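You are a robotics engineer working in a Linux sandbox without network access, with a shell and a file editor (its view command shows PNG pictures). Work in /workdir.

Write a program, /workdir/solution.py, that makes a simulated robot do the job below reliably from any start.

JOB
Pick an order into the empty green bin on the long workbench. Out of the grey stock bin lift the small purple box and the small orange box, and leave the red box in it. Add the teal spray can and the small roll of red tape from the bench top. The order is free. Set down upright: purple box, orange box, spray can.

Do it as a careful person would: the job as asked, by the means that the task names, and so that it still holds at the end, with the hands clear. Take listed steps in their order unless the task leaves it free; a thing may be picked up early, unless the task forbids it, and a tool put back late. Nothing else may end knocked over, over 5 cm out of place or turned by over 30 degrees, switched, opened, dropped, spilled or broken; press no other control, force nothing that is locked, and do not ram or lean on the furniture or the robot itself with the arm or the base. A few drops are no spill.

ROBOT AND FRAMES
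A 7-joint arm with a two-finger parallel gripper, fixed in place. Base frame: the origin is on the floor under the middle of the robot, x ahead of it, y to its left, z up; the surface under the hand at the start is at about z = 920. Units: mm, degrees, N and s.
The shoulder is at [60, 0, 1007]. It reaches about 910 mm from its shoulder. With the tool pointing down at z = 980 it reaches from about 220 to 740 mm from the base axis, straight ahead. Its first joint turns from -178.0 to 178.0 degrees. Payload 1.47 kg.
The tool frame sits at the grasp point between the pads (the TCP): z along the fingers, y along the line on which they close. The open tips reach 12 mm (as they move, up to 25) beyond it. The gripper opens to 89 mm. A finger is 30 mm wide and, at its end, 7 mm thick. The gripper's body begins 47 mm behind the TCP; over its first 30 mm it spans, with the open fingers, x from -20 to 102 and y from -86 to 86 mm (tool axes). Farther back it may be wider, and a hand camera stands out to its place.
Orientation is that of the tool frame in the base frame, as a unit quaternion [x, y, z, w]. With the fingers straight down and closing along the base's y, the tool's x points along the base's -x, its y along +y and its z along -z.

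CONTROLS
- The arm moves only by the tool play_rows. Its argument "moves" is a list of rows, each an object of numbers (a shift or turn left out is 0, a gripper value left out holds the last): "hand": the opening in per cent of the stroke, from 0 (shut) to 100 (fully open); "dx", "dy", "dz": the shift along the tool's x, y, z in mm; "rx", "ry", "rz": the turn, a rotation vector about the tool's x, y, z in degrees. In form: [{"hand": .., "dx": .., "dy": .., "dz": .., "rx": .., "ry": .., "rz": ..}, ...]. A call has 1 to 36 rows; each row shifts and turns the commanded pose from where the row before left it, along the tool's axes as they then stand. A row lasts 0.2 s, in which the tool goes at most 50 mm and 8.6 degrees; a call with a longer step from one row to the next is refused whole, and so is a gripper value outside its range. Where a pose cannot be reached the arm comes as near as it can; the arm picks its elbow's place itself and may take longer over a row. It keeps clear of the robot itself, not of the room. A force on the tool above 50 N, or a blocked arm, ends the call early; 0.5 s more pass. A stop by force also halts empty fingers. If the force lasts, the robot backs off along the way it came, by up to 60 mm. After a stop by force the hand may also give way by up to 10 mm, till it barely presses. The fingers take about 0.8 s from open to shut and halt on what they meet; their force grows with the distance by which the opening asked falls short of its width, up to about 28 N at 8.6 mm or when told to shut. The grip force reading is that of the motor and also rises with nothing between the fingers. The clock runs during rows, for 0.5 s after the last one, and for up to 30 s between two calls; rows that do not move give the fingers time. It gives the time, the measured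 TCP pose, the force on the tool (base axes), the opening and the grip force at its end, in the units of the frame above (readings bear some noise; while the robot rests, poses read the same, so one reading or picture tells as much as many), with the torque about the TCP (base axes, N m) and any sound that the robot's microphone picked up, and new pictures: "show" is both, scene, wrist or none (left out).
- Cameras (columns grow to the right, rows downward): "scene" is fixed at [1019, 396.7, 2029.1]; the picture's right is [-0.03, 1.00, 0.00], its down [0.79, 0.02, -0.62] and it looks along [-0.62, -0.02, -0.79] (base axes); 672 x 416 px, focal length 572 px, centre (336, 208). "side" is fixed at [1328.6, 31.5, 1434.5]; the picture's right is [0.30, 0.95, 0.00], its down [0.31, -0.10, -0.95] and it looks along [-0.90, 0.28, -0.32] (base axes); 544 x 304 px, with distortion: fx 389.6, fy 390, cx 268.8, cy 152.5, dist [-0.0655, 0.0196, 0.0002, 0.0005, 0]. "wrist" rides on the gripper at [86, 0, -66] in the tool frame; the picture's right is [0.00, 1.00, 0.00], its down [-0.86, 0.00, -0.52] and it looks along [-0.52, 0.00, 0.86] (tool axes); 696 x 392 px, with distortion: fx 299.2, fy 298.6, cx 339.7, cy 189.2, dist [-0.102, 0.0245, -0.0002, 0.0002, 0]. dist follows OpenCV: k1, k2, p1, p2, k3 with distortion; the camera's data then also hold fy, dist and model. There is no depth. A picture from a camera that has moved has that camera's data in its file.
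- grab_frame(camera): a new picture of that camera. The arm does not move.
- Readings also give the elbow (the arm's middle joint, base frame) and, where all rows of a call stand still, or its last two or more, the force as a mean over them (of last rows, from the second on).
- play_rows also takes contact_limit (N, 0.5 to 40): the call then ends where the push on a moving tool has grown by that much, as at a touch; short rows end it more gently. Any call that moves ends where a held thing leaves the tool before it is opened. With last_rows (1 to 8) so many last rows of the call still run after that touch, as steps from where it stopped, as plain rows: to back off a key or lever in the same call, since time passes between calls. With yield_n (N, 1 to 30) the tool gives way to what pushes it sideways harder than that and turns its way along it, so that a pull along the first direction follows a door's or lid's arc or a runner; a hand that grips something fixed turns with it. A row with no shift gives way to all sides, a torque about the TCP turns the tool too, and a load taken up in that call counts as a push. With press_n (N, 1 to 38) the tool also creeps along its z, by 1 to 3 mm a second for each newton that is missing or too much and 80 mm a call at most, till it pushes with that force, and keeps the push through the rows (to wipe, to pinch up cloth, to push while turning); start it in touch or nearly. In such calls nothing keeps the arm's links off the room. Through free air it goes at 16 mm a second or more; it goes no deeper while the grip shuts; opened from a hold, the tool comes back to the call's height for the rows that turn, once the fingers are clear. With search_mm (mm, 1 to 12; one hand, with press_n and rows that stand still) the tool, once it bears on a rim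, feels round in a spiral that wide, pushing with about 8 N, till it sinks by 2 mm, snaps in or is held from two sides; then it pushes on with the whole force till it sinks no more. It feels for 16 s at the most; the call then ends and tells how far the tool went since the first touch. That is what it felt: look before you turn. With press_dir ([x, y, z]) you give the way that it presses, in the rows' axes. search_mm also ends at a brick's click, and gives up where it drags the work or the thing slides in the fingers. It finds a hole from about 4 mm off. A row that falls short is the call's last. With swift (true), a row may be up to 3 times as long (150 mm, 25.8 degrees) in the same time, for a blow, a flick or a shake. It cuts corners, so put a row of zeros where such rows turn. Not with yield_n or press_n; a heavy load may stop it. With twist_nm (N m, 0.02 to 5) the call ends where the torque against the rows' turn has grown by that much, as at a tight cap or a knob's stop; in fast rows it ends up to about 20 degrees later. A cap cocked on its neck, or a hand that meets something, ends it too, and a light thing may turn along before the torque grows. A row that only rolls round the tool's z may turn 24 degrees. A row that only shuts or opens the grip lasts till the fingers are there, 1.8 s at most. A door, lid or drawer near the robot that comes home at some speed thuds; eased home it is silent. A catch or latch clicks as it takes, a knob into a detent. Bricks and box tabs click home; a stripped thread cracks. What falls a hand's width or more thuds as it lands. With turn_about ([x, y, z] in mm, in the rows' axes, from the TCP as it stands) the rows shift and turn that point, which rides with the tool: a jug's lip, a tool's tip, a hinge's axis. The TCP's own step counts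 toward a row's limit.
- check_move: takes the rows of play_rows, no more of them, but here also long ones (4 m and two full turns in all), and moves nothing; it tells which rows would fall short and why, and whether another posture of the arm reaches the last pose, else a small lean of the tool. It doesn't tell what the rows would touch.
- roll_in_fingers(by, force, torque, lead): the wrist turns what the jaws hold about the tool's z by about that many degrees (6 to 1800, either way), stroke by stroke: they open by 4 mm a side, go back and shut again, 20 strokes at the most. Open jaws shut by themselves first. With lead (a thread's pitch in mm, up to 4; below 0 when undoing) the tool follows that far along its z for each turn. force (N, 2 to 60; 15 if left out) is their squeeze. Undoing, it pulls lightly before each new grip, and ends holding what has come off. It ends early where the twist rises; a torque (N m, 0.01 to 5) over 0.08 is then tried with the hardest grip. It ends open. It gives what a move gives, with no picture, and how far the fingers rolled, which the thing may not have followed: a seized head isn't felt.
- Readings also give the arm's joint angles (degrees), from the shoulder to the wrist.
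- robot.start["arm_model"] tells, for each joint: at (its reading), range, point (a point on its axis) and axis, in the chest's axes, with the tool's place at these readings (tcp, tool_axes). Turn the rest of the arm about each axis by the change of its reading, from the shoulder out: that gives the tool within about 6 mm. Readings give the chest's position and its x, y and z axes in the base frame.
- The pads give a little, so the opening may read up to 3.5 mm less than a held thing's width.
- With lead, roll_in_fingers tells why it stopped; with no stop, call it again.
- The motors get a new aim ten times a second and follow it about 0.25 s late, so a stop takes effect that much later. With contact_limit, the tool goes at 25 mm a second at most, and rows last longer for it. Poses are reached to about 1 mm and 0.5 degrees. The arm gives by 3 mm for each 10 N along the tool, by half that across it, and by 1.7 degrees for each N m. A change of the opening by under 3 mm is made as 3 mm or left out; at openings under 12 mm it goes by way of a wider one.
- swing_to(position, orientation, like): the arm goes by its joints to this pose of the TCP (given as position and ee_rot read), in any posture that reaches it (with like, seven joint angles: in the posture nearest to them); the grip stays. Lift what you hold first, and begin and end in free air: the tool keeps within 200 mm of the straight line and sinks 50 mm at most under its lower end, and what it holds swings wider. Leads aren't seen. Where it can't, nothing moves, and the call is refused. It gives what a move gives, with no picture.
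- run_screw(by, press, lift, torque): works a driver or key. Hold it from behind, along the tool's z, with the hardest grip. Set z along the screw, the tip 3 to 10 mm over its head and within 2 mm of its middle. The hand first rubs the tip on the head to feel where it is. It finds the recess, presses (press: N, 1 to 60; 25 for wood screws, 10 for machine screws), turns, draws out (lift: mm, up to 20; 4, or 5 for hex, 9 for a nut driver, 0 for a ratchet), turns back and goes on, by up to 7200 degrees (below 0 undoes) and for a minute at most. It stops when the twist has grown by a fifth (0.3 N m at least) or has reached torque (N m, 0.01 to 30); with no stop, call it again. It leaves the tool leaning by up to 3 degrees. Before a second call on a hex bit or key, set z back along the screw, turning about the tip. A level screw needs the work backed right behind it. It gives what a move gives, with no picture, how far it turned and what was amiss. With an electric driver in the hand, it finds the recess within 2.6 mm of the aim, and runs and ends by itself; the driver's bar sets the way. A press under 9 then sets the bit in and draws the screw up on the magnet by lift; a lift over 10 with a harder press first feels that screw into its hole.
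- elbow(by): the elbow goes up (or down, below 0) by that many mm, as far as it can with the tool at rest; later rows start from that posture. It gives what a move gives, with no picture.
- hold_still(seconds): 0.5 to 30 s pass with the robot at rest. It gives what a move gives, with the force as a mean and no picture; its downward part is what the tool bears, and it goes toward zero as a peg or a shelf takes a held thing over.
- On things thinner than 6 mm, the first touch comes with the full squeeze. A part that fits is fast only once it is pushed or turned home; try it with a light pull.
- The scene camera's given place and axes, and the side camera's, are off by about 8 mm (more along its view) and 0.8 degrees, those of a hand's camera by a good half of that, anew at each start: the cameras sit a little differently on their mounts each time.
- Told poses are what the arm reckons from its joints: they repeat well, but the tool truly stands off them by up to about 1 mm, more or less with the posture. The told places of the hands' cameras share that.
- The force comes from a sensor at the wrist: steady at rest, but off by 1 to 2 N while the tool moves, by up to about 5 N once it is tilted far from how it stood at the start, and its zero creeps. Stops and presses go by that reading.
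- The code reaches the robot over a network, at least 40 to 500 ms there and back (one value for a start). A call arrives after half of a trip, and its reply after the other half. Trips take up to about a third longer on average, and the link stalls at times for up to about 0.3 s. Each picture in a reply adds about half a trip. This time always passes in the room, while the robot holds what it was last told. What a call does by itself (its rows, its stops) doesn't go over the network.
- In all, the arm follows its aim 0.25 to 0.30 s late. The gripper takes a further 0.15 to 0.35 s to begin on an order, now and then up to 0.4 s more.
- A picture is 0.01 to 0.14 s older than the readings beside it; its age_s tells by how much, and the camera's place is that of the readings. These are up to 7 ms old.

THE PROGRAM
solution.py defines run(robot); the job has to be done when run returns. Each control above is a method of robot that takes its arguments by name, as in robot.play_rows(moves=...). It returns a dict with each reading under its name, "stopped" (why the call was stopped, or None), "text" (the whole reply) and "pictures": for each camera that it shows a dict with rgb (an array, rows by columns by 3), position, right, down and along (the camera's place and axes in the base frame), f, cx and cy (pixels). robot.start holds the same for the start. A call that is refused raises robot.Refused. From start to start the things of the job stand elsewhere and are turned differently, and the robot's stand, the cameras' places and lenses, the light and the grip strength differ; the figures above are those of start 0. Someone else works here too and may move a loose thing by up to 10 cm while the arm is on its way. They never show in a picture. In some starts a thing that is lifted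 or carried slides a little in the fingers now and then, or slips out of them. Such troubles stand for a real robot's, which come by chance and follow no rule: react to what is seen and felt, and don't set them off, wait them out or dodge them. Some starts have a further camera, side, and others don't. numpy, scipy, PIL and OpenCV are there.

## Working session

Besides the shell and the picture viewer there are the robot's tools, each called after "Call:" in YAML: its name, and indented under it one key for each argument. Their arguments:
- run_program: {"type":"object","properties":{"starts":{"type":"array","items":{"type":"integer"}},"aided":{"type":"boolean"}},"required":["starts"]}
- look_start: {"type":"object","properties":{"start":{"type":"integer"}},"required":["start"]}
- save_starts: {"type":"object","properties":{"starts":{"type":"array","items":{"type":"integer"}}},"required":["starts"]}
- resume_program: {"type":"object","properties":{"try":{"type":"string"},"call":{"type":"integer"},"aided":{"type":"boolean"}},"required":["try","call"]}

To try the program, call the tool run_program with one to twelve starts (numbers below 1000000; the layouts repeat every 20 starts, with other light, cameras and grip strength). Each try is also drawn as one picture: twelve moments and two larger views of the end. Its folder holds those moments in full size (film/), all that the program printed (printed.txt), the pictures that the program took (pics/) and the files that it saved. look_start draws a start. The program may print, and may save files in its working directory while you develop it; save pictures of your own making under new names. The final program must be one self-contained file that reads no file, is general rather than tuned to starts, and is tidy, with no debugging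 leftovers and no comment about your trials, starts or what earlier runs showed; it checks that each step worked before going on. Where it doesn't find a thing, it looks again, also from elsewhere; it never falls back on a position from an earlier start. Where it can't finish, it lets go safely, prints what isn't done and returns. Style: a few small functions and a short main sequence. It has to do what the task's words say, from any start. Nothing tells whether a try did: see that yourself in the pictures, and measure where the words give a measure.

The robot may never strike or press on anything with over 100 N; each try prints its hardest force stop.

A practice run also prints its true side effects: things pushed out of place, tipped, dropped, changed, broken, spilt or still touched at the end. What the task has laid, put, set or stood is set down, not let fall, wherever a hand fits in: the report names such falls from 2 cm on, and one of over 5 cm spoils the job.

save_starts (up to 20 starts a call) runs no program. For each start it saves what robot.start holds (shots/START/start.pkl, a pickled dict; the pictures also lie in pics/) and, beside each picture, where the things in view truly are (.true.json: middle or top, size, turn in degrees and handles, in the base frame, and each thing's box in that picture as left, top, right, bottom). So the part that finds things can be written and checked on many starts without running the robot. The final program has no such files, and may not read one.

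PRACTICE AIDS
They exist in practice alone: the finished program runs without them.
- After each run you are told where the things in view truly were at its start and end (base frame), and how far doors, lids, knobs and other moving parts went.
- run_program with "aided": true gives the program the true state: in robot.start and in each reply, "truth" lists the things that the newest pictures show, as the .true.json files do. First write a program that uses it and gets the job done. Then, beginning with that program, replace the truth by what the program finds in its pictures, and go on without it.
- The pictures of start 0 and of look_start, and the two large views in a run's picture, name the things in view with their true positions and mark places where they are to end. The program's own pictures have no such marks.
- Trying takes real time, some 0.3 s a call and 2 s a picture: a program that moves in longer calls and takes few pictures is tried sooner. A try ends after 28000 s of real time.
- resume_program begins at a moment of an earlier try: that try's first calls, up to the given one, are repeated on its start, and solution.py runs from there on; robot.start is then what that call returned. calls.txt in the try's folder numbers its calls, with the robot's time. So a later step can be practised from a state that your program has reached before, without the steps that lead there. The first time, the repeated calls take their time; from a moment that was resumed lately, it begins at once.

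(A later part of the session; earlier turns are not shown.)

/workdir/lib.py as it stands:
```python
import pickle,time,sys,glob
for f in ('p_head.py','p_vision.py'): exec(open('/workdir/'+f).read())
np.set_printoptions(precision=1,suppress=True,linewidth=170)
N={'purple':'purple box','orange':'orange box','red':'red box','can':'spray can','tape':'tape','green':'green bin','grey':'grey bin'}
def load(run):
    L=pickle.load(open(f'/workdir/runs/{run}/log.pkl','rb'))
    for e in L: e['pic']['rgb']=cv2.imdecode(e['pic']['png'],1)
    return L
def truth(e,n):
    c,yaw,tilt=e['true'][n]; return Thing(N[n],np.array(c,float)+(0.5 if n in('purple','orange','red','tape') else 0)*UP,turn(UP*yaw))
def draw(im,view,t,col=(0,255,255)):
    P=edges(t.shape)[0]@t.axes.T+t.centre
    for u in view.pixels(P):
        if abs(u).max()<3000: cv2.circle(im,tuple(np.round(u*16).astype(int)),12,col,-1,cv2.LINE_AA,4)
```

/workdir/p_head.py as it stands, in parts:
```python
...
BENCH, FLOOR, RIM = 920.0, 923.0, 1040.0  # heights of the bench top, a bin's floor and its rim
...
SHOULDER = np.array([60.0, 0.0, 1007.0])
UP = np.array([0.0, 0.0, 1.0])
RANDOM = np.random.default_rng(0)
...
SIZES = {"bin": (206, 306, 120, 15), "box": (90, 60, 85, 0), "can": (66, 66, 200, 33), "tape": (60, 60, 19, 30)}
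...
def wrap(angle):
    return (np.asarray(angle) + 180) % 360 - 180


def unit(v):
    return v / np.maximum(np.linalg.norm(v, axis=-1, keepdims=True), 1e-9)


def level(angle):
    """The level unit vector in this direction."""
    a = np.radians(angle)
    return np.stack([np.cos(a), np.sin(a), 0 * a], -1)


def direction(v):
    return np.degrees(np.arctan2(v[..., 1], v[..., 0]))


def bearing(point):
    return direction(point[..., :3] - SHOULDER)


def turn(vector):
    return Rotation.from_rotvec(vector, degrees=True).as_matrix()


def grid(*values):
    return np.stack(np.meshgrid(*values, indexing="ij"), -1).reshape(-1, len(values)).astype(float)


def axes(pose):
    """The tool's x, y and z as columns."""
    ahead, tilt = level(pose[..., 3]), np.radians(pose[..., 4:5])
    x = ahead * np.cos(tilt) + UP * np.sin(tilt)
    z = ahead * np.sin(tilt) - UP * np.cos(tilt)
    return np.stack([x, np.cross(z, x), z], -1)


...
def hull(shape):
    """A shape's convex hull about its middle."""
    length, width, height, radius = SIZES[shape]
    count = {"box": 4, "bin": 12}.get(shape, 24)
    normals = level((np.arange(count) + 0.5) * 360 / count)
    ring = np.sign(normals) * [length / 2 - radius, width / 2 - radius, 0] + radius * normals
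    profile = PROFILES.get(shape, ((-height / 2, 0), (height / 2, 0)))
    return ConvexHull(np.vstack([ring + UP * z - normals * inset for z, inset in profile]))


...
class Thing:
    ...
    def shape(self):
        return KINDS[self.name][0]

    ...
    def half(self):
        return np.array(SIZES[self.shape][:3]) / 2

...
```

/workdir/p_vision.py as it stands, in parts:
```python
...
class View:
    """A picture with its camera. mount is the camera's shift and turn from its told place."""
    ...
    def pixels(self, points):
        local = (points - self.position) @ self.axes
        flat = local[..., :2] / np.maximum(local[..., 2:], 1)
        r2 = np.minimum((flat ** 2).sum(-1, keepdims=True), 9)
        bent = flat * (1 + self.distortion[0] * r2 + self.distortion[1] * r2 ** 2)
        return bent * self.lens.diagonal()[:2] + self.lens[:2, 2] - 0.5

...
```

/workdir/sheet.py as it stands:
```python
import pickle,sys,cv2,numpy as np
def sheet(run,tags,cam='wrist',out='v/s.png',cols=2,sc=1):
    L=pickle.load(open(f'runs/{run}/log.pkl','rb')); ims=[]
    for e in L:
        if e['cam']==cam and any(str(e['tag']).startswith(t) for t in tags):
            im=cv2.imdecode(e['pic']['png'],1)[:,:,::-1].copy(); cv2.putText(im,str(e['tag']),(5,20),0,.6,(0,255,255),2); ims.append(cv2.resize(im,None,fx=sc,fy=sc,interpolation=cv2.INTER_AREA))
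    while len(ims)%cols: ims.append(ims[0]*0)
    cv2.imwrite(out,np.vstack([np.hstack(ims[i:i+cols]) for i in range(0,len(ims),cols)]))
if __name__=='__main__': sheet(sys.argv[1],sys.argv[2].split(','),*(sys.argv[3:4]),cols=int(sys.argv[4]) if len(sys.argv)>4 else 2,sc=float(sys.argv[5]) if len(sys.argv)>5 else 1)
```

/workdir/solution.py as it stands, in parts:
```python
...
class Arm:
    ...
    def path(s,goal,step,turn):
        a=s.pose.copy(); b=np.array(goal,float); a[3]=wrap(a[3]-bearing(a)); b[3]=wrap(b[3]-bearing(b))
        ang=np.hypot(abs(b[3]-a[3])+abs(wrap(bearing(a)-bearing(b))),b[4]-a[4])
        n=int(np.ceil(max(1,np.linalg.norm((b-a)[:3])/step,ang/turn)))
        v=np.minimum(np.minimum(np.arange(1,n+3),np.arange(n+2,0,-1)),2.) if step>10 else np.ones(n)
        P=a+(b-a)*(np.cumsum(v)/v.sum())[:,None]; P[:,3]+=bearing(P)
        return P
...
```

View /workdir/v/s.png

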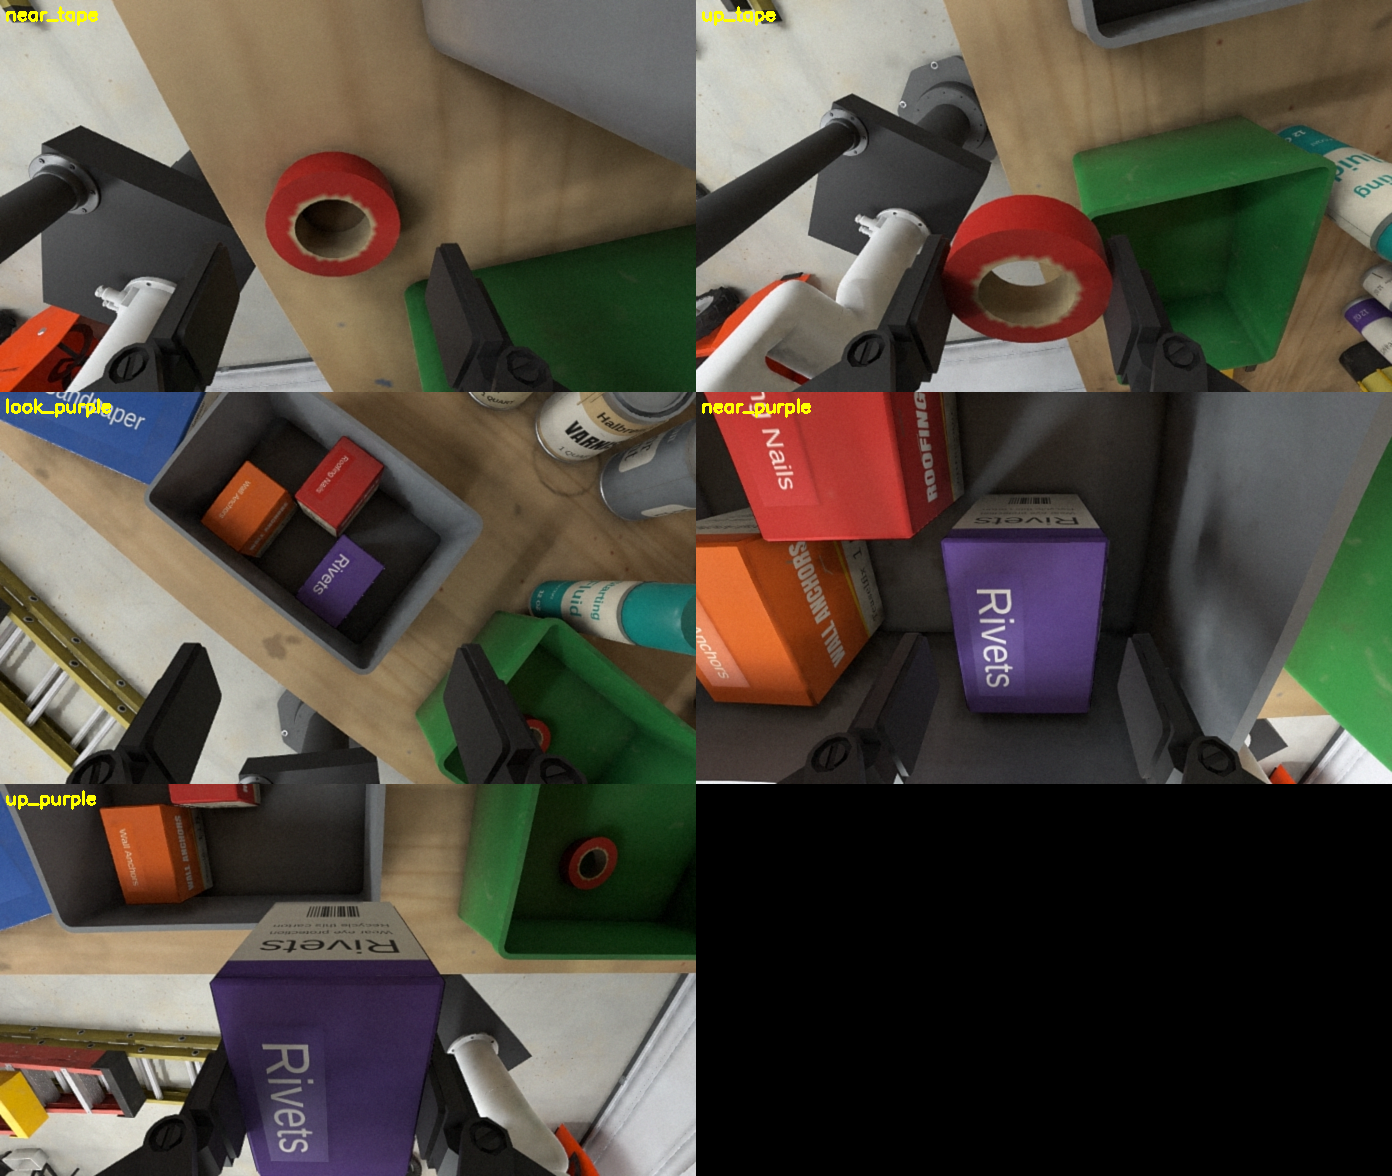

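```bash
cd /workdir && cat > t6.py <<'E'
from lib import *
M=pickle.load(open('mounts.pkl','rb'))
rows=[]
for run in ['004_start0','004_start4','004_start7']:
    L=load(run); m=M[run]; row=[]
    for n in ('purple','orange'):
        for ax,sg in ((0,1),(0,-1),(1,1),(1,-1),(2,1)):
            best=(0,None)
            for e in L:
                if e['cam']!='wrist' or n not in e['true']: continue
                if any(str(e['tag']).startswith(k) for k in ('grip','lift','up','carry','above','low','touch')) and not str(e['tag']).endswith(n): continue
                v=View(e['pic'],m); t=truth(e,n)
                nrm=t.axes[:,ax]*sg; c=t.centre+nrm*t.half[ax]
                d=v.position-c; s=(unit(d)@nrm)/np.linalg.norm(d)
                px=v.pixels(c)
                if not(60<px[0]<630 and 40<px[1]<350): continue
                if s>best[0]: best=(s,v,t,c,nrm)
            im=np.zeros((130,130,3),np.uint8)
            if best[1] is not None:
                s,v,t,c,nrm=best; up=t.axes[:,2] if ax<2 else t.axes[:,1]; r=np.cross(up,nrm)
                g=grid(np.linspace(50,-50,130),np.linspace(-50,50,130)); px=v.pixels(c+g[:,:1]*up+g[:,1:]*r).reshape(130,130,2).astype(np.float32)
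                im=cv2.remap(v.rgb,px[...,0],px[...,1],cv2.INTER_LINEAR)
            row.append(im)
    rows.append(np.hstack(row))
A=np.vstack(rows)
row=[]
for run in ['004_start0','004_start1','004_start4','004_start7','004_start8','004_start9','004_start5']:
    L=load(run); m=M[run]
    e=[e for e in L if e['cam']=='wrist' and e['tag']=='stereo0'][0]
    v=View(e['pic'],m); t=truth(e,'can'); nrm=unit((v.position-t.centre)*[1,1,0]); r=np.cross(UP,nrm)
    g=grid(np.linspace(110,-110,330),np.linspace(-90,90,185)); px=v.pixels(t.centre+g[:,:1]*UP+33*level(direction(nrm)+g[:,1])).reshape(330,185,2).astype(np.float32)
    row.append(cv2.remap(v.rgb,px[...,0],px[...,1],cv2.INTER_LINEAR))
B=np.hstack(row); B=np.pad(B,((0,0),(0,A.shape[1]-B.shape[1]),(0,0)))
cv2.imwrite('v/s.png',np.vstack([A,B])[...,::-1])
E
python3 t6.py; python3 sheet.py 004_start4 pre_can,near_can,up_can,end wrist 2 1; cp v/s.png v/s2.png; python3 t6.py
```

```text
Traceback (most recent call last):
  File "/workdir/sheet.py", line 9, in <module>
    if __name__=='__main__': sheet(sys.argv[1],sys.argv[2].split(','),*(sys.argv[3:4]),cols=int(sys.argv[4]) if len(sys.argv)>4 else 2,sc=float(sys.argv[5]) if len(sys.argv)>5 else 1)
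                             ~~~~~^^^^^^^^^^^^^^^^^^^^^^^^^^^^^^^^^^^^^^^^^^^^^^^^^^^^^^^^^^^^^^^^^^^^^^^^^^^^^^^^^^^^^^^^^^^^^^^^^^^^^^^^^^^^^^^^^^^^^^^^^^^^^^^^^^^^^^^^^^^^^^^^^^^^^
  File "/workdir/sheet.py", line 8, in sheet
    cv2.imwrite(out,np.vstack([np.hstack(ims[i:i+cols]) for i in range(0,len(ims),cols)]))
                    ~~~~~~~~~^^^^^^^^^^^^^^^^^^^^^^^^^^^^^^^^^^^^^^^^^^^^^^^^^^^^^^^^^^^^
ValueError: need at least one array to concatenate
```

View /workdir/v/s.png

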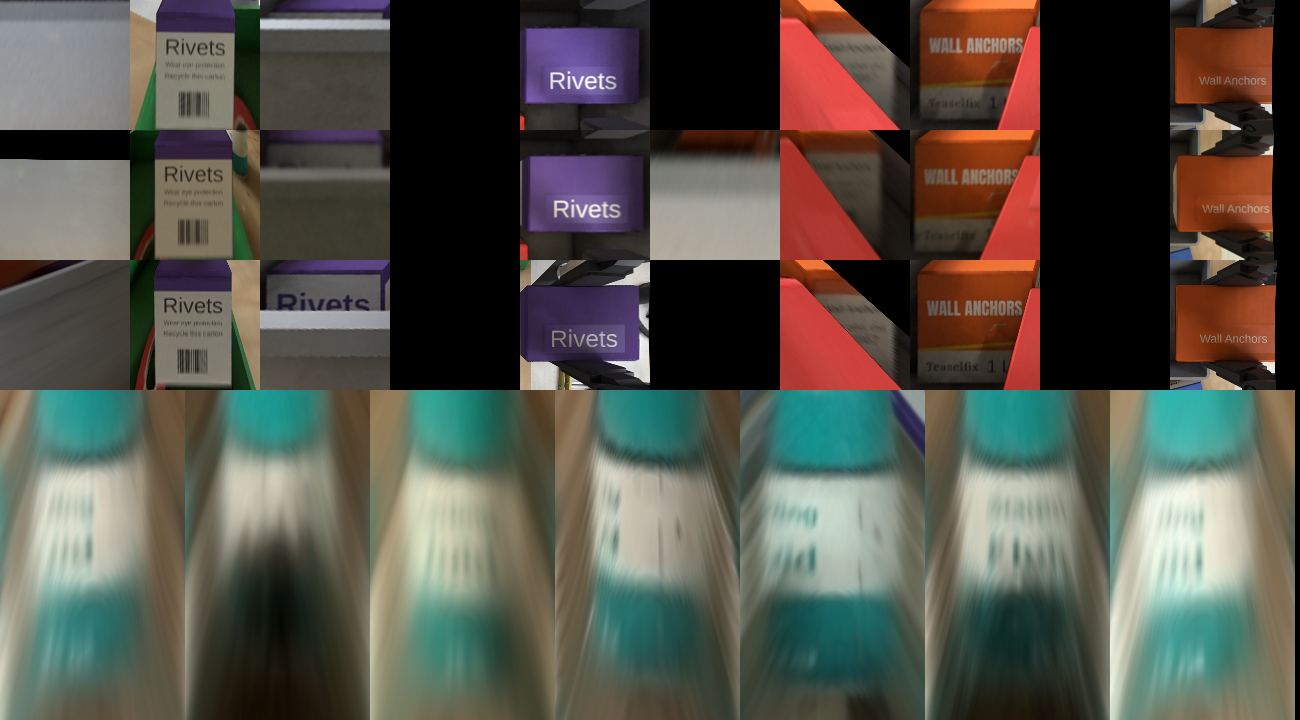

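View /workdir/v/s2.png

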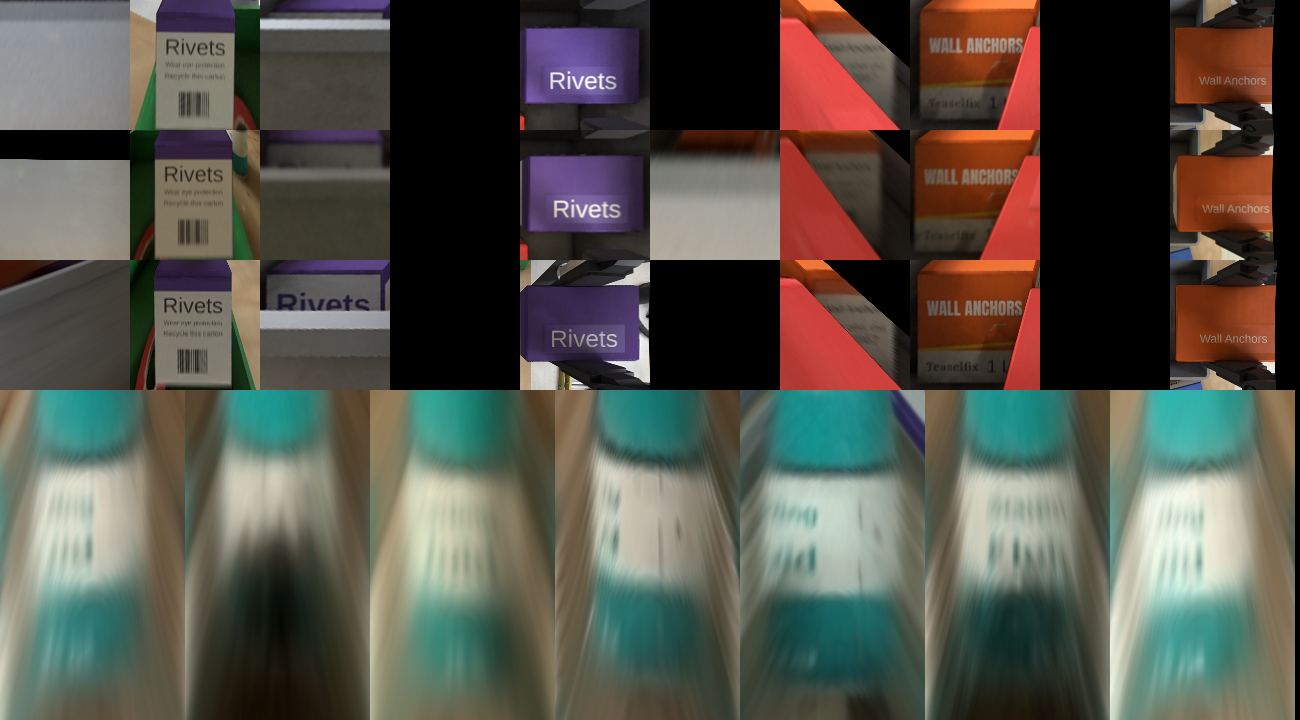

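```bash
cd /workdir && cat > t7.py <<'E'
from lib import *
import json
for s in range(20):
    d=pickle.load(open(f'shots/{s}/start.pkl','rb')); T={}
    for f in glob.glob(f'shots/{s}/pics/*.true.json'):
        j=json.load(open(f)); j=j if isinstance(j,list) else j['things']
        for t in j: T.setdefault(t['name'],t)
    p=np.array(d['position']); o=f"{s:2d} start b{bearing(p):4.0f} r{np.hypot(*(p-SHOULDER)[:2]):4.0f} z{p[2]:5.0f} |"
    for k,n in (('green parts bin','grn'),('rivets box','pur'),('wall anchors box','ora'),('starting fluid spray can','can'),('electrical tape roll','tap')):
        if k in T:
            c=np.array(T[k].get('centre',T[k].get('top'))); o+=f" {n} b{bearing(c):4.0f} r{np.hypot(*(c-SHOULDER)[:2]):4.0f}"
    print(o)
for j in d['arm_model']['joints'] if 'joints' in d['arm_model'] else d['arm_model']: print(j)
print(d.keys())
E
python3 t7.py
```

```text
 0 start b  76 r 450 z 1179 | grn b  45 r 397 pur b  83 r 606 ora b  92 r 700 can b  44 r 694 tap b  67 r 626
 1 start b  56 r 365 z 1239 | grn b  44 r 512 pur b  77 r 507 ora b  89 r 594 can b  39 r 679 tap b  91 r 431
 2 start b  66 r 435 z 1242 | grn b  14 r 387 pur b  85 r 497 ora b  96 r 597 can b  43 r 821 tap b  74 r 364
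 3 start b  72 r 368 z 1250 | grn b  48 r 488 pur b  83 r 606 ora b  92 r 700 can b  55 r 649 tap b  78 r 433
 4 start b  71 r 368 z 1224 | grn b  42 r 392 pur b  86 r 567 ora b  95 r 668 can b  54 r 626 tap b  99 r 479
 5 start b -40 r 416 z 1162 | grn b -41 r 411 pur b  33 r 427 ora b  46 r 516 can b  -5 r 583 tap b  20 r 237
 6 start b  46 r 457 z 1166 | grn b  28 r 360 pur b  77 r 507 ora b  89 r 594 can b  37 r 904 tap b  61 r 481
 7 start b  34 r 340 z 1256 | grn b  37 r 434 pur b  83 r 606 ora b  92 r 700 can b  43 r 698 tap b  65 r 587
 8 start b  77 r 352 z 1241 | grn b  46 r 591 pur b  79 r 577 ora b  89 r 665 can b  29 r 769 tap b  73 r 385
 9 start b  99 r 373 z 1218 | grn b  31 r 359 pur b  81 r 466 ora b  93 r 560 can b  29 r 559 tap b  61 r 450
10 start b  98 r 440 z 1171 | grn b  36 r 397 pur b  85 r 497 ora b  96 r 597 can b  50 r 636 tap b  99 r 425
11 start b  62 r 359 z 1253 | grn b  25 r 380 pur b  86 r 567 ora b  95 r 668 can b  51 r 635 tap b  84 r 400
12 start b  19 r 340 z 1263 | grn b  41 r 439 pur b  82 r 535 ora b  92 r 629 can b  52 r 653 tap b  78 r 372
13 start b  51 r 360 z 1228 | grn b  13 r 434 pur b  77 r 507 ora b  89 r 594 can b  51 r 625 tap b  59 r 470
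14 start b  46 r 332 z 1180 | grn b  45 r 388 pur b  85 r 497 ora b  96 r 597 can b  27 r 674 tap b  86 r 317
15 start b  34 r 318 z 1180 | grn b  32 r 505 pur b  73 r 482 ora b  85 r 561 can b  35 r 805 tap b  62 r 311
16 start b  54 r 425 z 1199 | grn b  34 r 395 pur b  81 r 466 ora b  93 r 560 can b  37 r 588 tap b  69 r 252
17 start b  50 r 316 z 1264 | grn b  58 r 412 pur b  86 r 567 ora b  95 r 668 can b  57 r 653 tap b  93 r 424
18 start b  78 r 388 z 1215 | grn b  38 r 423 pur b  82 r 535 ora b  92 r 629 can b  36 r 711 tap b  71 r 418
19 start b  87 r 377 z 1178 | grn b  53 r 475 pur b  83 r 606 ora b  92 r 700 can b  39 r 742 tap b  70 r 527
at
range
point
axis
slides
tcp
tool_axes
dict_keys(['stopped', 'text', 't', 'position', 'ee_rot', 'force', 'moment', 'gripper_width', 'finger_force', 'joint angles', 'elbow', 'chest position', 'chest axes', 'pictures', 'arm_model'])
```

```bash
cd /workdir && cat > p_reach.py <<'E'


# ---------------------------------------------------------------- the hand and the arm

@cache
def hand_balls(width):
    """Balls (x, y, z and radius in the tool frame) that fill the hand at this opening."""
    pad, tip = width / 2, np.interp(width, [30, 61, 76, 89], [24.5, 20.5, 17, 12])
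    knuckle = [0, np.interp(width, [0, 30, 61, 89], [45, 58, 71, 80]),
               np.interp(width, [0, 30, 61, 89], [-42, -47, -57, -70]), 8]
    side = np.vstack([grid([-11.5, 0, 11.5], [pad + 3.5], tip - np.arange(3.5, 42, 11), [3.5]),
                      grid([0], [pad + 8], tip - np.arange(14, 42, 8), [5]), grid([-7, 7], [pad + 10], [tip - 45], [8]),
                      np.linspace([0, pad + 14, tip - 50, 8], knuckle, 4), np.linspace(knuckle, [0, 45, -85, 8], 3),
                      grid([-10, 5, 20], [10, 41], [-59], [12]), grid([-12, 14], [10, 32], [-85, -112, -140], [21]),
                      grid([-48], [8], [-86, -116], [10]), grid([86, 97], [4], [-71, -87], [11])])
    return np.vstack([side, side * [1, -1, 1, 1], grid([0], [0], [-165, -190, -215, -247], [42]),
                      np.linspace([40, 0, -118, 8], [78, 0, -94, 8], 3)])


def wrist(poses):
    """Where the forearm ends."""
    fingers, out = axes(poses)[..., 2], level(bearing(poses)) + 0.36 * UP
    return poses[..., :3] - 247 * fingers - 76 * unit(out - fingers * (out * fingers).sum(-1, keepdims=True))


def stretch(poses):
    return np.linalg.norm(wrist(poses) - SHOULDER, axis=-1)


def forearm(poses):
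    """Points from the wrist to the elbow."""
    end, distance = wrist(poses), stretch(poses)[..., None]
    along = (end - SHOULDER) / distance
    cosine = np.clip((298 ** 2 + distance ** 2 - 351 ** 2) / (2 * 298 * distance), -1, 1)
    elbow = SHOULDER + 298 * (cosine * along + np.sqrt(1 - cosine ** 2) * unit(UP - along * along[..., 2:]))
    return np.linspace(end, elbow, 6, axis=-2)


def within_reach(poses):
    """The poses, drawn in toward the robot as far as they have to be."""
    poses = np.array(poses, float)
    for _ in range(8):
        poses[..., :3] -= level(bearing(poses)) * np.maximum(stretch(poses) - REACH, 0)[..., None]
    return poses


def raised(poses, by):
    return within_reach(poses + np.multiply.outer(by, [0, 0, 1, 0, 0]))


def between(start, goal, step=35):
    """Poses from start to goal, going round the robot and easing in and out."""
    ends = np.array([start, goal])
    polar = np.c_[bearing(ends), radius(ends), ends[:, 2], wrap(ends[:, 3] - bearing(ends)), ends[:, 4]]
    swing, out, up, roll, tilt = change = polar[1] - polar[0]
    length = np.linalg.norm([np.radians(swing) * radius(ends).max(), out, up])
    count = int(max(length / step, np.hypot(abs(swing) + abs(roll), tilt) / 7)) + 1
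    around, out, up, roll, tilt = (polar[0] + np.outer(np.r_[np.arange(count) + 0.5, count] / count, change)).T
    return within_reach(np.c_[SHOULDER[:2] + level(around)[:, :2] * out[:, None], up, around + roll, tilt])


def viewpoint(spot, twist=0, farthest=540):
    """A pose high over the bench from which the hand's camera looks at this spot."""
    heading, back = bearing(spot) + twist, radius(spot) - np.clip(radius(spot), 340, farthest)
    eye = np.r_[spot[:2] - back * level(heading)[:2], EYE]
    pose = np.r_[eye, heading, CAMERA_LEAN + np.degrees(np.arctan2(back, EYE - spot[2]))]
    return within_reach(pose - np.r_[axes(pose) @ CAMERA, 0, 0])


class Setback(Exception):
    """A step did not work out."""


class Arm:
    def __init__(self, robot):
        self.robot, self.reply = robot, robot.start

    @property
    def width(self):
        return self.reply["gripper_width"]

    @property
    def pose(self):
        _, closing, fingers = Rotation.from_quat(self.reply["ee_rot"]).as_matrix().T
        heading = direction(closing) + 90
        return np.r_[self.reply["position"], heading, np.degrees(np.arctan2(fingers @ level(heading), -fingers[2]))]

    def rows(self, poses):
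        places = np.vstack([self.reply["position"], poses[:, :3]])
        turns = Rotation.from_matrix([Rotation.from_quat(self.reply["ee_rot"]).as_matrix(), *axes(poses)])
        back = turns[:-1].inv()
        steps = np.c_[back.apply(np.diff(places, axis=0)), (back * turns[1:]).as_rotvec(degrees=True)]
        return [dict(zip(("dx", "dy", "dz", "rx", "ry", "rz"), map(float, step))) for step in steps]

    def follow(self, poses, **options):
        """Moves through the poses; returns why it stopped early, if it did."""
        for part in np.array_split(poses, len(poses) // 35 + 1):
            self.reply = self.robot.play_rows(moves=self.rows(part) + [{"dx": 0.0}], **options)
            if self.reply["stopped"]:
                return self.reply["stopped"]

    def grip(self, width):
        self.reply = self.robot.play_rows(moves=[{"hand": min(width / OPENING, 1) * 100.0}, {"dx": 0.0}])
E
python3 - <<'E'
s=open('/workdir/p_head.py').read()
s=s.replace('''UP = np.array''','''REACH, OPENING = 640.0, 89.0              # longest distance from shoulder to wrist, and widest grip
CAMERA, CAMERA_LEAN = [86, 0, -66], 31    # the hand's camera in the tool frame
EYE = 1390.0                              # height from which the bench is looked over
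UP = np.array''',1)
s=s.replace('''def turn(vector)''','''def radius(point):
    return np.linalg.norm(point[..., :2] - SHOULDER[:2], axis=-1)


def turn(vector)''',1)
s=s.replace('length, width, height, radius = SIZES[shape]','length, width, height, corner = SIZES[shape]').replace('[length / 2 - radius, width / 2 - radius, 0] + radius * normals','[length / 2 - corner, width / 2 - corner, 0] + corner * normals')
open('/workdir/p_head.py','w').write(s)
E
cat > d_spy.py <<'E'


# ---- dev only
import pickle, io, contextlib, time, traceback
np.set_printoptions(precision=1, suppress=True, linewidth=170)
LOG=[];TRUE={};TAG=['start']
NAMES={'rivets box':'purple','wall anchors box':'orange','roofing nails box':'red','starting fluid spray can':'can','electrical tape roll':'tape','green parts bin':'green'}
class Spy:
    def __init__(s,robot):
        s.robot=robot; s.start=robot.start; s.Refused=robot.Refused; s.n=0; s.take(robot.start)
    def __getattr__(s,name):
        def call(**k):
            s.n+=1; r=getattr(s.robot,name)(**k)
            if name=='check_move': print('   check',r['text'][:200].replace('\n','|'))
            else: s.take(r)
            return r
        return call
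    def take(s,r):
        if 'position' in r: s.r=r
        for t in r.get('truth',[]):
            n=NAMES.get(t['name'],t['name']); c=np.array(t.get('centre',t.get('top')))
            if n=='parts bin':
                g=[x for x in r['truth'] if x['name']=='green parts bin']
                if g and np.hypot(*(np.array(g[0]['top'])-c)[:2])<30: continue
                if not g and 'green' in TRUE and np.hypot(*(TRUE['green'][0]-c)[:2])<120: continue
                n='grey'
            if n=='green': c=c+[0,0,57]
            if n in TRUE and 'friction' not in n and np.linalg.norm(TRUE[n][0]-c)>3 and s.r['finger_force']<10: print('   !! moved',n,TRUE[n],'->',c,t.get('yaw'),t.get('tilt'),'t',s.r['t'],'tcp',s.r['position'])
            TRUE[n]=(c,t.get('yaw',0),t.get('tilt',0))
        ex=[l for l in r['text'].split('\n') if l.split(':')[0] not in ('t','position','ee_rot','force','mean force','moment','gripper_width','finger_force','joint angles','elbow',"joints allow a turn about the tool's z of",'chest position','chest axes','taken')]
        if ex and s.n: print('   TEXT call',s.n,'t',s.r['t'],'|'.join(ex)[:230],s.r['position'],'F',s.r['force'],'w',s.r['gripper_width'])
        for cam,pic in r.get('pictures',{}).items():
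            d={k:v for k,v in pic.items() if k!='rgb'}; d['png']=cv2.imencode('.png',pic['rgb'])[1]
            LOG.append(dict(tag=TAG[0],n=s.n,cam=cam,pic=d,true=dict(TRUE),p=np.array(s.r['position']),R=Rotation.from_quat(s.r['ee_rot']).as_matrix(),w=s.r['gripper_width']))
_run=run
def run(robot):
    buf=io.StringIO(); t0=time.process_time()
    try:
        with contextlib.redirect_stdout(buf):
            try: _run(Spy(robot))
            except Exception: traceback.print_exc(file=buf); raise
    finally:
        pickle.dump(LOG,open('log.pkl','wb')); open('out.txt','w').write(buf.getvalue()+f'cpu {time.process_time()-t0:.0f}\n')
        print('\n'.join(l for l in buf.getvalue().split('\n') if l and not l.startswith(' '))[-500:])
E
cat > d_collect.py <<'E'

def run(robot):
    arm=Arm(robot)
    def go(pose,tag,show='wrist'):
        TAG[0]=tag; a=arm.pose; path=between(a,pose)
        if a[2]<1250:
            b=raised(a,1280-a[2]); path=np.r_[between(a,b),between(b,pose)]
        arm.follow(path[:-1]) if len(path)>35 else None
        arm.follow(path[-1:] if len(path)>35 else path,show=show)
    def scan(pose,tag,show='wrist'):
        go(pose,tag+'0',show); R=axes(pose); d=np.array([.855,0,.52])
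        for i,o in enumerate((np.array([0,35,0]),-35*d,np.array([0,-35,0]),35*d)): go(pose+np.r_[R@o,0,0],tag+str(i+1))
    floor=lambda c:np.r_[c[:2],BENCH]
    g=floor(TRUE['green'][0]); s=floor(TRUE['grey'][0])
    scan(viewpoint(g,60),'green','both')
    go(viewpoint((g+s)/2,0),'mid')
    scan(viewpoint(s,-30),'stock','both')
    if 'tape' in TRUE: scan(viewpoint(TRUE['tape'][0]),'tape')
    scan(viewpoint(TRUE['can'][0],0,400),'can')
E
cat p_head.py p_vision.py p_reach.py d_collect.py d_spy.py > solution.py; python3 -c "import solution"
```

```text
(no output)
```

Call:
run_program:
  starts: [2,6]
  aided: true

```text
start 2: the program ran to its end; ended at 44 s after 21 calls; force stops 0; side effects: none; picture: runs/008_start2/film.png
truly, at the start (base frame, mm): rivets box middle [99.0, 495.0, 965.0], turned -135.0 degrees; green parts bin top [435.0, 94.0, 923.0], turned 40.0 degrees; wall anchors box middle [0.0, 594.0, 965.0], turned -135.0 degrees; starting fluid spray can middle [659.0, 561.0, 953.0], turned 148.0 degrees; electrical tape roll middle [163.0, 349.0, 929.0], turned -123.0 degrees; duct tape roll middle [352.0, 706.0, 1211.0], turned -45.0 degrees; parts bin middle [78.0, 573.0, 980.0], turned -135.0 degrees; roofing nails box middle [113.0, 608.0, 965.0], turned -135.0 degrees; friction tape roll middle [385.0, 738.0, 1211.0], turned -45.0 degrees; emery cloth roll middle [417.0, 771.0, 1211.0], turned -45.0 degrees; quart varnish can middle [465.0, 681.0, 981.0], turned -17.0 degrees
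truly, at the end (base frame, mm): rivets box middle [99.0, 495.0, 965.0], turned -135.0 degrees; green parts bin top [435.0, 94.0, 923.0], turned 40.0 degrees; wall anchors box middle [0.0, 594.0, 965.0], turned -135.0 degrees; starting fluid spray can middle [659.0, 561.0, 953.0], turned 148.0 degrees; electrical tape roll middle [163.0, 349.0, 929.0], turned -123.0 degrees; duct tape roll middle [352.0, 706.0, 1211.0], turned -45.0 degrees; parts bin middle [435.0, 94.0, 980.0], turned 40.0 degrees; marking spray can middle [683.0, 429.0, 1020.0], turned 42.0 degrees; friction tape roll middle [385.0, 738.0, 1211.0], turned -45.0 degrees

start 6: the program ran to its end; ended at 46 s after 21 calls; force stops 0; side effects: none; picture: runs/008_start6/film.png
truly, at the start (base frame, mm): rivets box middle [170.0, 495.0, 965.0], turned -135.0 degrees; green parts bin top [378.0, 169.0, 923.0], turned -133.0 degrees; wall anchors box middle [71.0, 594.0, 965.0], turned -135.0 degrees; starting fluid spray can middle [778.0, 549.0, 1020.0], turned -85.0 degrees; electrical tape roll middle [296.0, 419.0, 929.0], turned 173.0 degrees; parts bin middle [378.0, 169.0, 980.0], turned -133.0 degrees; duct tape roll middle [423.0, 706.0, 1211.0], turned -45.0 degrees; parts bin middle [148.0, 573.0, 980.0], turned -135.0 degrees; roofing nails box middle [184.0, 608.0, 965.0], turned -135.0 degrees; quart floor paint can middle [624.0, 585.0, 981.0], turned 21.0 degrees; marking spray can middle [746.0, 434.0, 1020.0], turned 39.0 degrees; friction tape roll middle [455.0, 738.0, 1211.0], turned -45.0 degrees; quart varnish can middle [535.0, 681.0, 981.0], turned -17.0 degrees
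truly, at the end (base frame, mm): rivets box middle [170.0, 495.0, 965.0], turned -135.0 degrees; green parts bin top [378.0, 169.0, 923.0], turned -133.0 degrees; wall anchors box middle [71.0, 594.0, 965.0], turned -135.0 degrees; starting fluid spray can middle [778.0, 549.0, 1020.0], turned -85.0 degrees; electrical tape roll middle [296.0, 419.0, 929.0], turned 173.0 degrees; parts bin middle [378.0, 169.0, 980.0], turned -133.0 degrees; duct tape roll middle [423.0, 706.0, 1211.0], turned -45.0 degrees
```

```bash
cd /workdir && cat runs/008_start2/out.txt runs/008_start6/out.txt | cut -c1-250; python3 sheet.py 008_start2 green0,stock0,can0 wrist 3 .66; cp v/s.png v/a.png; python3 sheet.py 008_start6 green0,stock0,can0 wrist 3 .66; python3 -c "
import cv2,numpy as np
cv2.imwrite('/workdir/v/s.png',np.vstack([cv2.imread('/workdir/v/a.png'),cv2.imread('/workdir/v/s.png')]))"
```

```text
cpu 1
cpu 1
```

View /workdir/v/s.png

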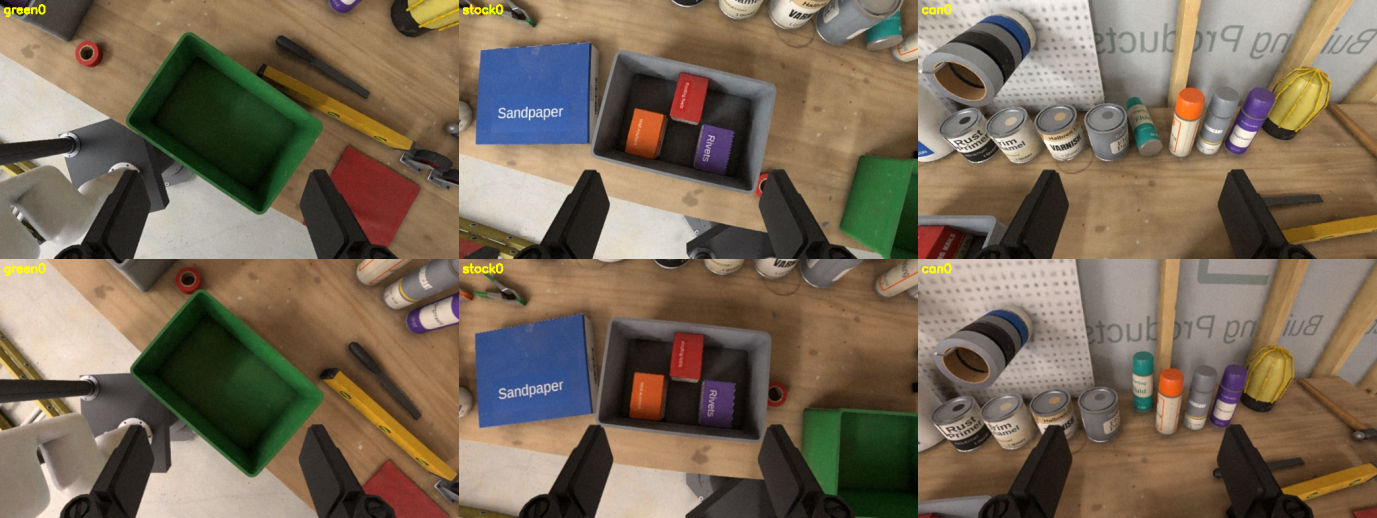

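Call:
run_program:
  starts: [40,41,43,44,45,47,48,49,50]
  aided: true

```text
start 40: the program crashed; ended at 0 s after 0 calls; force stops 0; side effects: none; picture: runs/009_start40/film.png
truly, at the start (base frame, mm): rivets box middle [134.0, 601.0, 965.0], turned -135.0 degrees; green parts bin top [340.0, 282.0, 923.0], turned -124.0 degrees; wall anchors box middle [35.0, 700.0, 965.0], turned -135.0 degrees; starting fluid spray can middle [555.0, 486.0, 1020.0], turned 88.0 degrees; electrical tape roll middle [307.0, 575.0, 929.0], turned -69.0 degrees; parts bin middle [340.0, 282.0, 980.0], turned -124.0 degrees
truly, at the end (base frame, mm): rivets box middle [134.0, 601.0, 965.0], turned -135.0 degrees; green parts bin top [340.0, 282.0, 923.0], turned -124.0 degrees; wall anchors box middle [35.0, 700.0, 965.0], turned -135.0 degrees; starting fluid spray can middle [555.0, 486.0, 1020.0], turned 88.0 degrees; electrical tape roll middle [307.0, 575.0, 929.0], turned -69.0 degrees; parts bin middle [340.0, 282.0, 980.0], turned -124.0 degrees
Traceback (most recent call last):
KeyError: 'grey'
Traceback (most recent call last):
  File "solution.py", line 458, in run
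    try: _run(Spy(robot))
         ~~~~^^^^^^^^^^^^
  File "solution.py", line 413, in run
    g=floor(TRUE['green'][0]); s=floor(TRUE['grey'][0])
                                       ~~~~^^^^^^^^
KeyError: 'grey'

start 41: the program ran to its end; ended at 44 s after 21 calls; force stops 0; side effects: none; picture: runs/009_start41/film.png
truly, at the start (base frame, mm): rivets box middle [170.0, 495.0, 965.0], turned -135.0 degrees; green parts bin top [428.0, 355.0, 923.0], turned -136.0 degrees; wall anchors box middle [71.0, 594.0, 965.0], turned -135.0 degrees; starting fluid spray can middle [590.0, 424.0, 1020.0], turned 26.0 degrees; electrical tape roll middle [49.0, 431.0, 929.0], turned -32.0 degrees; parts bin middle [148.0, 573.0, 980.0], turned -135.0 degrees; roofing nails box middle [184.0, 608.0, 965.0], turned -135.0 degrees; parts bin middle [428.0, 355.0, 980.0], turned -136.0 degrees; duct tape roll middle [423.0, 706.0, 1211.0], turned -45.0 degrees
truly, at the end (base frame, mm): rivets box middle [170.0, 495.0, 965.0], turned -135.0 degrees; green parts bin top [428.0, 355.0, 923.0], turned -136.0 degrees; wall anchors box middle [71.0, 594.0, 965.0], turned -135.0 degrees; starting fluid spray can middle [590.0, 424.0, 1020.0], turned 26.0 degrees; electrical tape roll middle [49.0, 431.0, 929.0], turned -32.0 degrees; parts bin middle [428.0, 355.0, 980.0], turned -136.0 degrees; duct tape roll middle [423.0, 706.0, 1211.0], turned -45.0 degrees

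start 43: the program crashed; ended at 0 s after 0 calls; force stops 0; side effects: none; picture: runs/009_start43/film.png
truly, at the start (base frame, mm): rivets box middle [134.0, 601.0, 965.0], turned -135.0 degrees; green parts bin top [389.0, 361.0, 923.0], turned -135.0 degrees; wall anchors box middle [35.0, 700.0, 965.0], turned -135.0 degrees; starting fluid spray can middle [431.0, 533.0, 1020.0], turned -129.0 degrees; electrical tape roll middle [150.0, 424.0, 929.0], turned 56.0 degrees
truly, at the end (base frame, mm): rivets box middle [134.0, 601.0, 965.0], turned -135.0 degrees; green parts bin top [389.0, 361.0, 923.0], turned -135.0 degrees; wall anchors box middle [35.0, 700.0, 965.0], turned -135.0 degrees; starting fluid spray can middle [431.0, 533.0, 1020.0], turned -129.0 degrees; electrical tape roll middle [150.0, 424.0, 929.0], turned 56.0 degrees
Traceback (most recent call last):
KeyError: 'grey'
Traceback (most recent call last):
  File "solution.py", line 458, in run
    try: _run(Spy(robot))
         ~~~~^^^^^^^^^^^^
  File "solution.py", line 413, in run
    g=floor(TRUE['green'][0]); s=floor(TRUE['grey'][0])
                                       ~~~~^^^^^^^^
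KeyError: 'grey'

start 44: the program crashed; ended at 0 s after 0 calls; force stops 0; side effects: none; picture: runs/009_start44/film.png
truly, at the start (base frame, mm): rivets box middle [99.0, 566.0, 965.0], turned -135.0 degrees; wall anchors box middle [0.0, 665.0, 965.0], turned -135.0 degrees; starting fluid spray can middle [432.0, 504.0, 1020.0], turned 130.0 degrees; electrical tape roll middle [-12.0, 474.0, 929.0], turned 29.0 degrees; parts bin middle [78.0, 643.0, 980.0], turned -135.0 degrees; roofing nails box middle [113.0, 679.0, 965.0], turned -135.0 degrees; parts bin middle [353.0, 260.0, 980.0], turned -40.0 degrees
truly, at the end (base frame, mm): rivets box middle [99.0, 566.0, 965.0], turned -135.0 degrees; wall anchors box middle [0.0, 665.0, 965.0], turned -135.0 degrees; starting fluid spray can middle [432.0, 504.0, 1020.0], turned 130.0 degrees; electrical tape roll middle [-12.0, 474.0, 929.0], turned 29.0 degrees; parts bin middle [78.0, 643.0, 980.0], turned -135.0 degrees; roofing nails box middle [113.0, 679.0, 965.0], turned -135.0 degrees; parts bin middle [353.0, 260.0, 980.0], turned -40.0 degrees
Traceback (most recent call last):
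KeyError: 'green'
Traceback (most recent call last):
  File "solution.py", line 458, in run
    try: _run(Spy(robot))
         ~~~~^^^^^^^^^^^^
  File "solution.py", line 413, in run
    g=floor(TRUE['green'][0]); s=floor(TRUE['grey'][0])
            ~~~~^^^^^^^^^
KeyError: 'green'

start 45: the program ran to its end; ended at 53 s after 21 calls; force stops 0; side effects: none; picture: runs/009_start45/film.png
truly, at the start (base frame, mm): rivets box middle [420.0, 230.0, 965.0], turned 180.0 degrees; green parts bin top [371.0, -269.0, 923.0], turned -179.0 degrees; wall anchors box middle [420.0, 370.0, 965.0], turned 180.0 degrees; starting fluid spray can middle [640.0, -55.0, 1020.0], turned -141.0 degrees; electrical tape roll middle [282.0, 83.0, 929.0], turned -138.0 degrees; parts bin middle [460.0, 300.0, 980.0], turned 180.0 degrees; roofing nails box middle [510.0, 300.0, 965.0], turned 180.0 degrees
truly, at the end (base frame, mm): rivets box middle [420.0, 230.0, 965.0], turned 180.0 degrees; green parts bin top [371.0, -269.0, 923.0], turned -179.0 degrees; wall anchors box middle [420.0, 370.0, 965.0], turned 180.0 degrees; starting fluid spray can middle [640.0, -55.0, 1020.0], turned -141.0 degrees; electrical tape roll middle [282.0, 83.0, 929.0], turned -138.0 degrees; duct tape roll middle [748.0, 200.0, 1211.0], turned -90.0 degrees; friction tape roll middle [794.0, 200.0, 1211.0], turned -90.0 degrees; parts bin middle [371.0, -269.0, 980.0], turned -179.0 degrees; emery cloth roll middle [840.0, 200.0, 1211.0], turned -90.0 degrees; marking spray can middle [784.0, -221.0, 1020.0], turned -6.0 degrees; quart floor paint can middle [805.0, -28.0, 981.0], turned -24.0 degrees

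start 47: the program crashed; ended at 0 s after 0 calls; force stops 0; side effects: none; picture: runs/009_start47/film.png
truly, at the start (base frame, mm): rivets box middle [134.0, 601.0, 965.0], turned -135.0 degrees; green parts bin top [406.0, 262.0, 923.0], turned 44.0 degrees; wall anchors box middle [35.0, 700.0, 965.0], turned -135.0 degrees; starting fluid spray can middle [574.0, 472.0, 1020.0], turned 54.0 degrees; electrical tape roll middle [312.0, 530.0, 929.0], turned 36.0 degrees; parts bin middle [406.0, 262.0, 980.0], turned 44.0 degrees
truly, at the end (base frame, mm): rivets box middle [134.0, 601.0, 965.0], turned -135.0 degrees; green parts bin top [406.0, 262.0, 923.0], turned 44.0 degrees; wall anchors box middle [35.0, 700.0, 965.0], turned -135.0 degrees; starting fluid spray can middle [574.0, 472.0, 1020.0], turned 54.0 degrees; electrical tape roll middle [312.0, 530.0, 929.0], turned 36.0 degrees; parts bin middle [406.0, 262.0, 980.0], turned 44.0 degrees
Traceback (most recent call last):
KeyError: 'grey'
Traceback (most recent call last):
  File "solution.py", line 458, in run
    try: _run(Spy(robot))
         ~~~~^^^^^^^^^^^^
  File "solution.py", line 413, in run
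    g=floor(TRUE['green'][0]); s=floor(TRUE['grey'][0])
                                       ~~~~^^^^^^^^
KeyError: 'grey'

start 48: the program crashed; ended at 0 s after 0 calls; force stops 0; side effects: none; picture: runs/009_start48/film.png
truly, at the start (base frame, mm): rivets box middle [170.0, 566.0, 965.0], turned -135.0 degrees; green parts bin top [468.0, 427.0, 923.0], turned 50.0 degrees; wall anchors box middle [71.0, 665.0, 965.0], turned -135.0 degrees; starting fluid spray can middle [734.0, 371.0, 1020.0], turned 57.0 degrees; electrical tape roll middle [175.0, 367.0, 929.0], turned 122.0 degrees; parts bin middle [468.0, 427.0, 980.0], turned 50.0 degrees
truly, at the end (base frame, mm): rivets box middle [170.0, 566.0, 965.0], turned -135.0 degrees; green parts bin top [468.0, 427.0, 923.0], turned 50.0 degrees; wall anchors box middle [71.0, 665.0, 965.0], turned -135.0 degrees; starting fluid spray can middle [734.0, 371.0, 1020.0], turned 57.0 degrees; electrical tape roll middle [175.0, 367.0, 929.0], turned 122.0 degrees; parts bin middle [468.0, 427.0, 980.0], turned 50.0 degrees
Traceback (most recent call last):
KeyError: 'grey'
Traceback (most recent call last):
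  File "solution.py", line 458, in run
    try: _run(Spy(robot))
         ~~~~^^^^^^^^^^^^
  File "solution.py", line 413, in run
    g=floor(TRUE['green'][0]); s=floor(TRUE['grey'][0])
                                       ~~~~^^^^^^^^
KeyError: 'grey'

start 49: the program ran to its end; ended at 45 s after 21 calls; force stops 0; side effects: none; picture: runs/009_start49/film.png
truly, at the start (base frame, mm): rivets box middle [134.0, 460.0, 965.0], turned -135.0 degrees; green parts bin top [368.0, 185.0, 923.0], turned 49.0 degrees; wall anchors box middle [35.0, 559.0, 965.0], turned -135.0 degrees; starting fluid spray can middle [549.0, 270.0, 1020.0], turned -40.0 degrees; electrical tape roll middle [278.0, 394.0, 929.0], turned -113.0 degrees; parts bin middle [113.0, 537.0, 980.0], turned -135.0 degrees; roofing nails box middle [148.0, 573.0, 965.0], turned -135.0 degrees
truly, at the end (base frame, mm): rivets box middle [134.0, 460.0, 965.0], turned -135.0 degrees; green parts bin top [368.0, 185.0, 923.0], turned 49.0 degrees; wall anchors box middle [35.0, 559.0, 965.0], turned -135.0 degrees; starting fluid spray can middle [549.0, 270.0, 1020.0], turned -40.0 degrees; electrical tape roll middle [278.0, 394.0, 929.0], turned -113.0 degrees; parts bin middle [368.0, 185.0, 980.0], turned 49.0 degrees; marking spray can middle [711.0, 399.0, 1020.0], turned 39.0 degrees

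start 50: the program crashed; ended at 0 s after 0 calls; force stops 0; side effects: none; picture: runs/009_start50/film.png
truly, at the start (base frame, mm): rivets box middle [99.0, 495.0, 965.0], turned -135.0 degrees; green parts bin top [381.0, 234.0, 923.0], turned 149.0 degrees; wall anchors box middle [0.0, 594.0, 965.0], turned -135.0 degrees; starting fluid spray can middle [466.0, 489.0, 1020.0], turned -24.0 degrees; electrical tape roll middle [-4.0, 420.0, 929.0], turned 139.0 degrees; parts bin middle [381.0, 234.0, 980.0], turned 149.0 degrees; spirit level middle [691.0, 54.0, 946.0], turned -41.0 degrees
truly, at the end (base frame, mm): rivets box middle [99.0, 495.0, 965.0], turned -135.0 degrees; green parts bin top [381.0, 234.0, 923.0], turned 149.0 degrees; wall anchors box middle [0.0, 594.0, 965.0], turned -135.0 degrees; starting fluid spray can middle [466.0, 489.0, 1020.0], turned -24.0 degrees; electrical tape roll middle [-4.0, 420.0, 929.0], turned 139.0 degrees; parts bin middle [381.0, 234.0, 980.0], turned 149.0 degrees; spirit level middle [691.0, 54.0, 946.0], turned -41.0 degrees
Traceback (most recent call last):
KeyError: 'grey'
Traceback (most recent call last):
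  File "solution.py", line 458, in run
    try: _run(Spy(robot))
         ~~~~^^^^^^^^^^^^
  File "solution.py", line 413, in run
    g=floor(TRUE['green'][0]); s=floor(TRUE['grey'][0])
                                       ~~~~^^^^^^^^
KeyError: 'grey'
```

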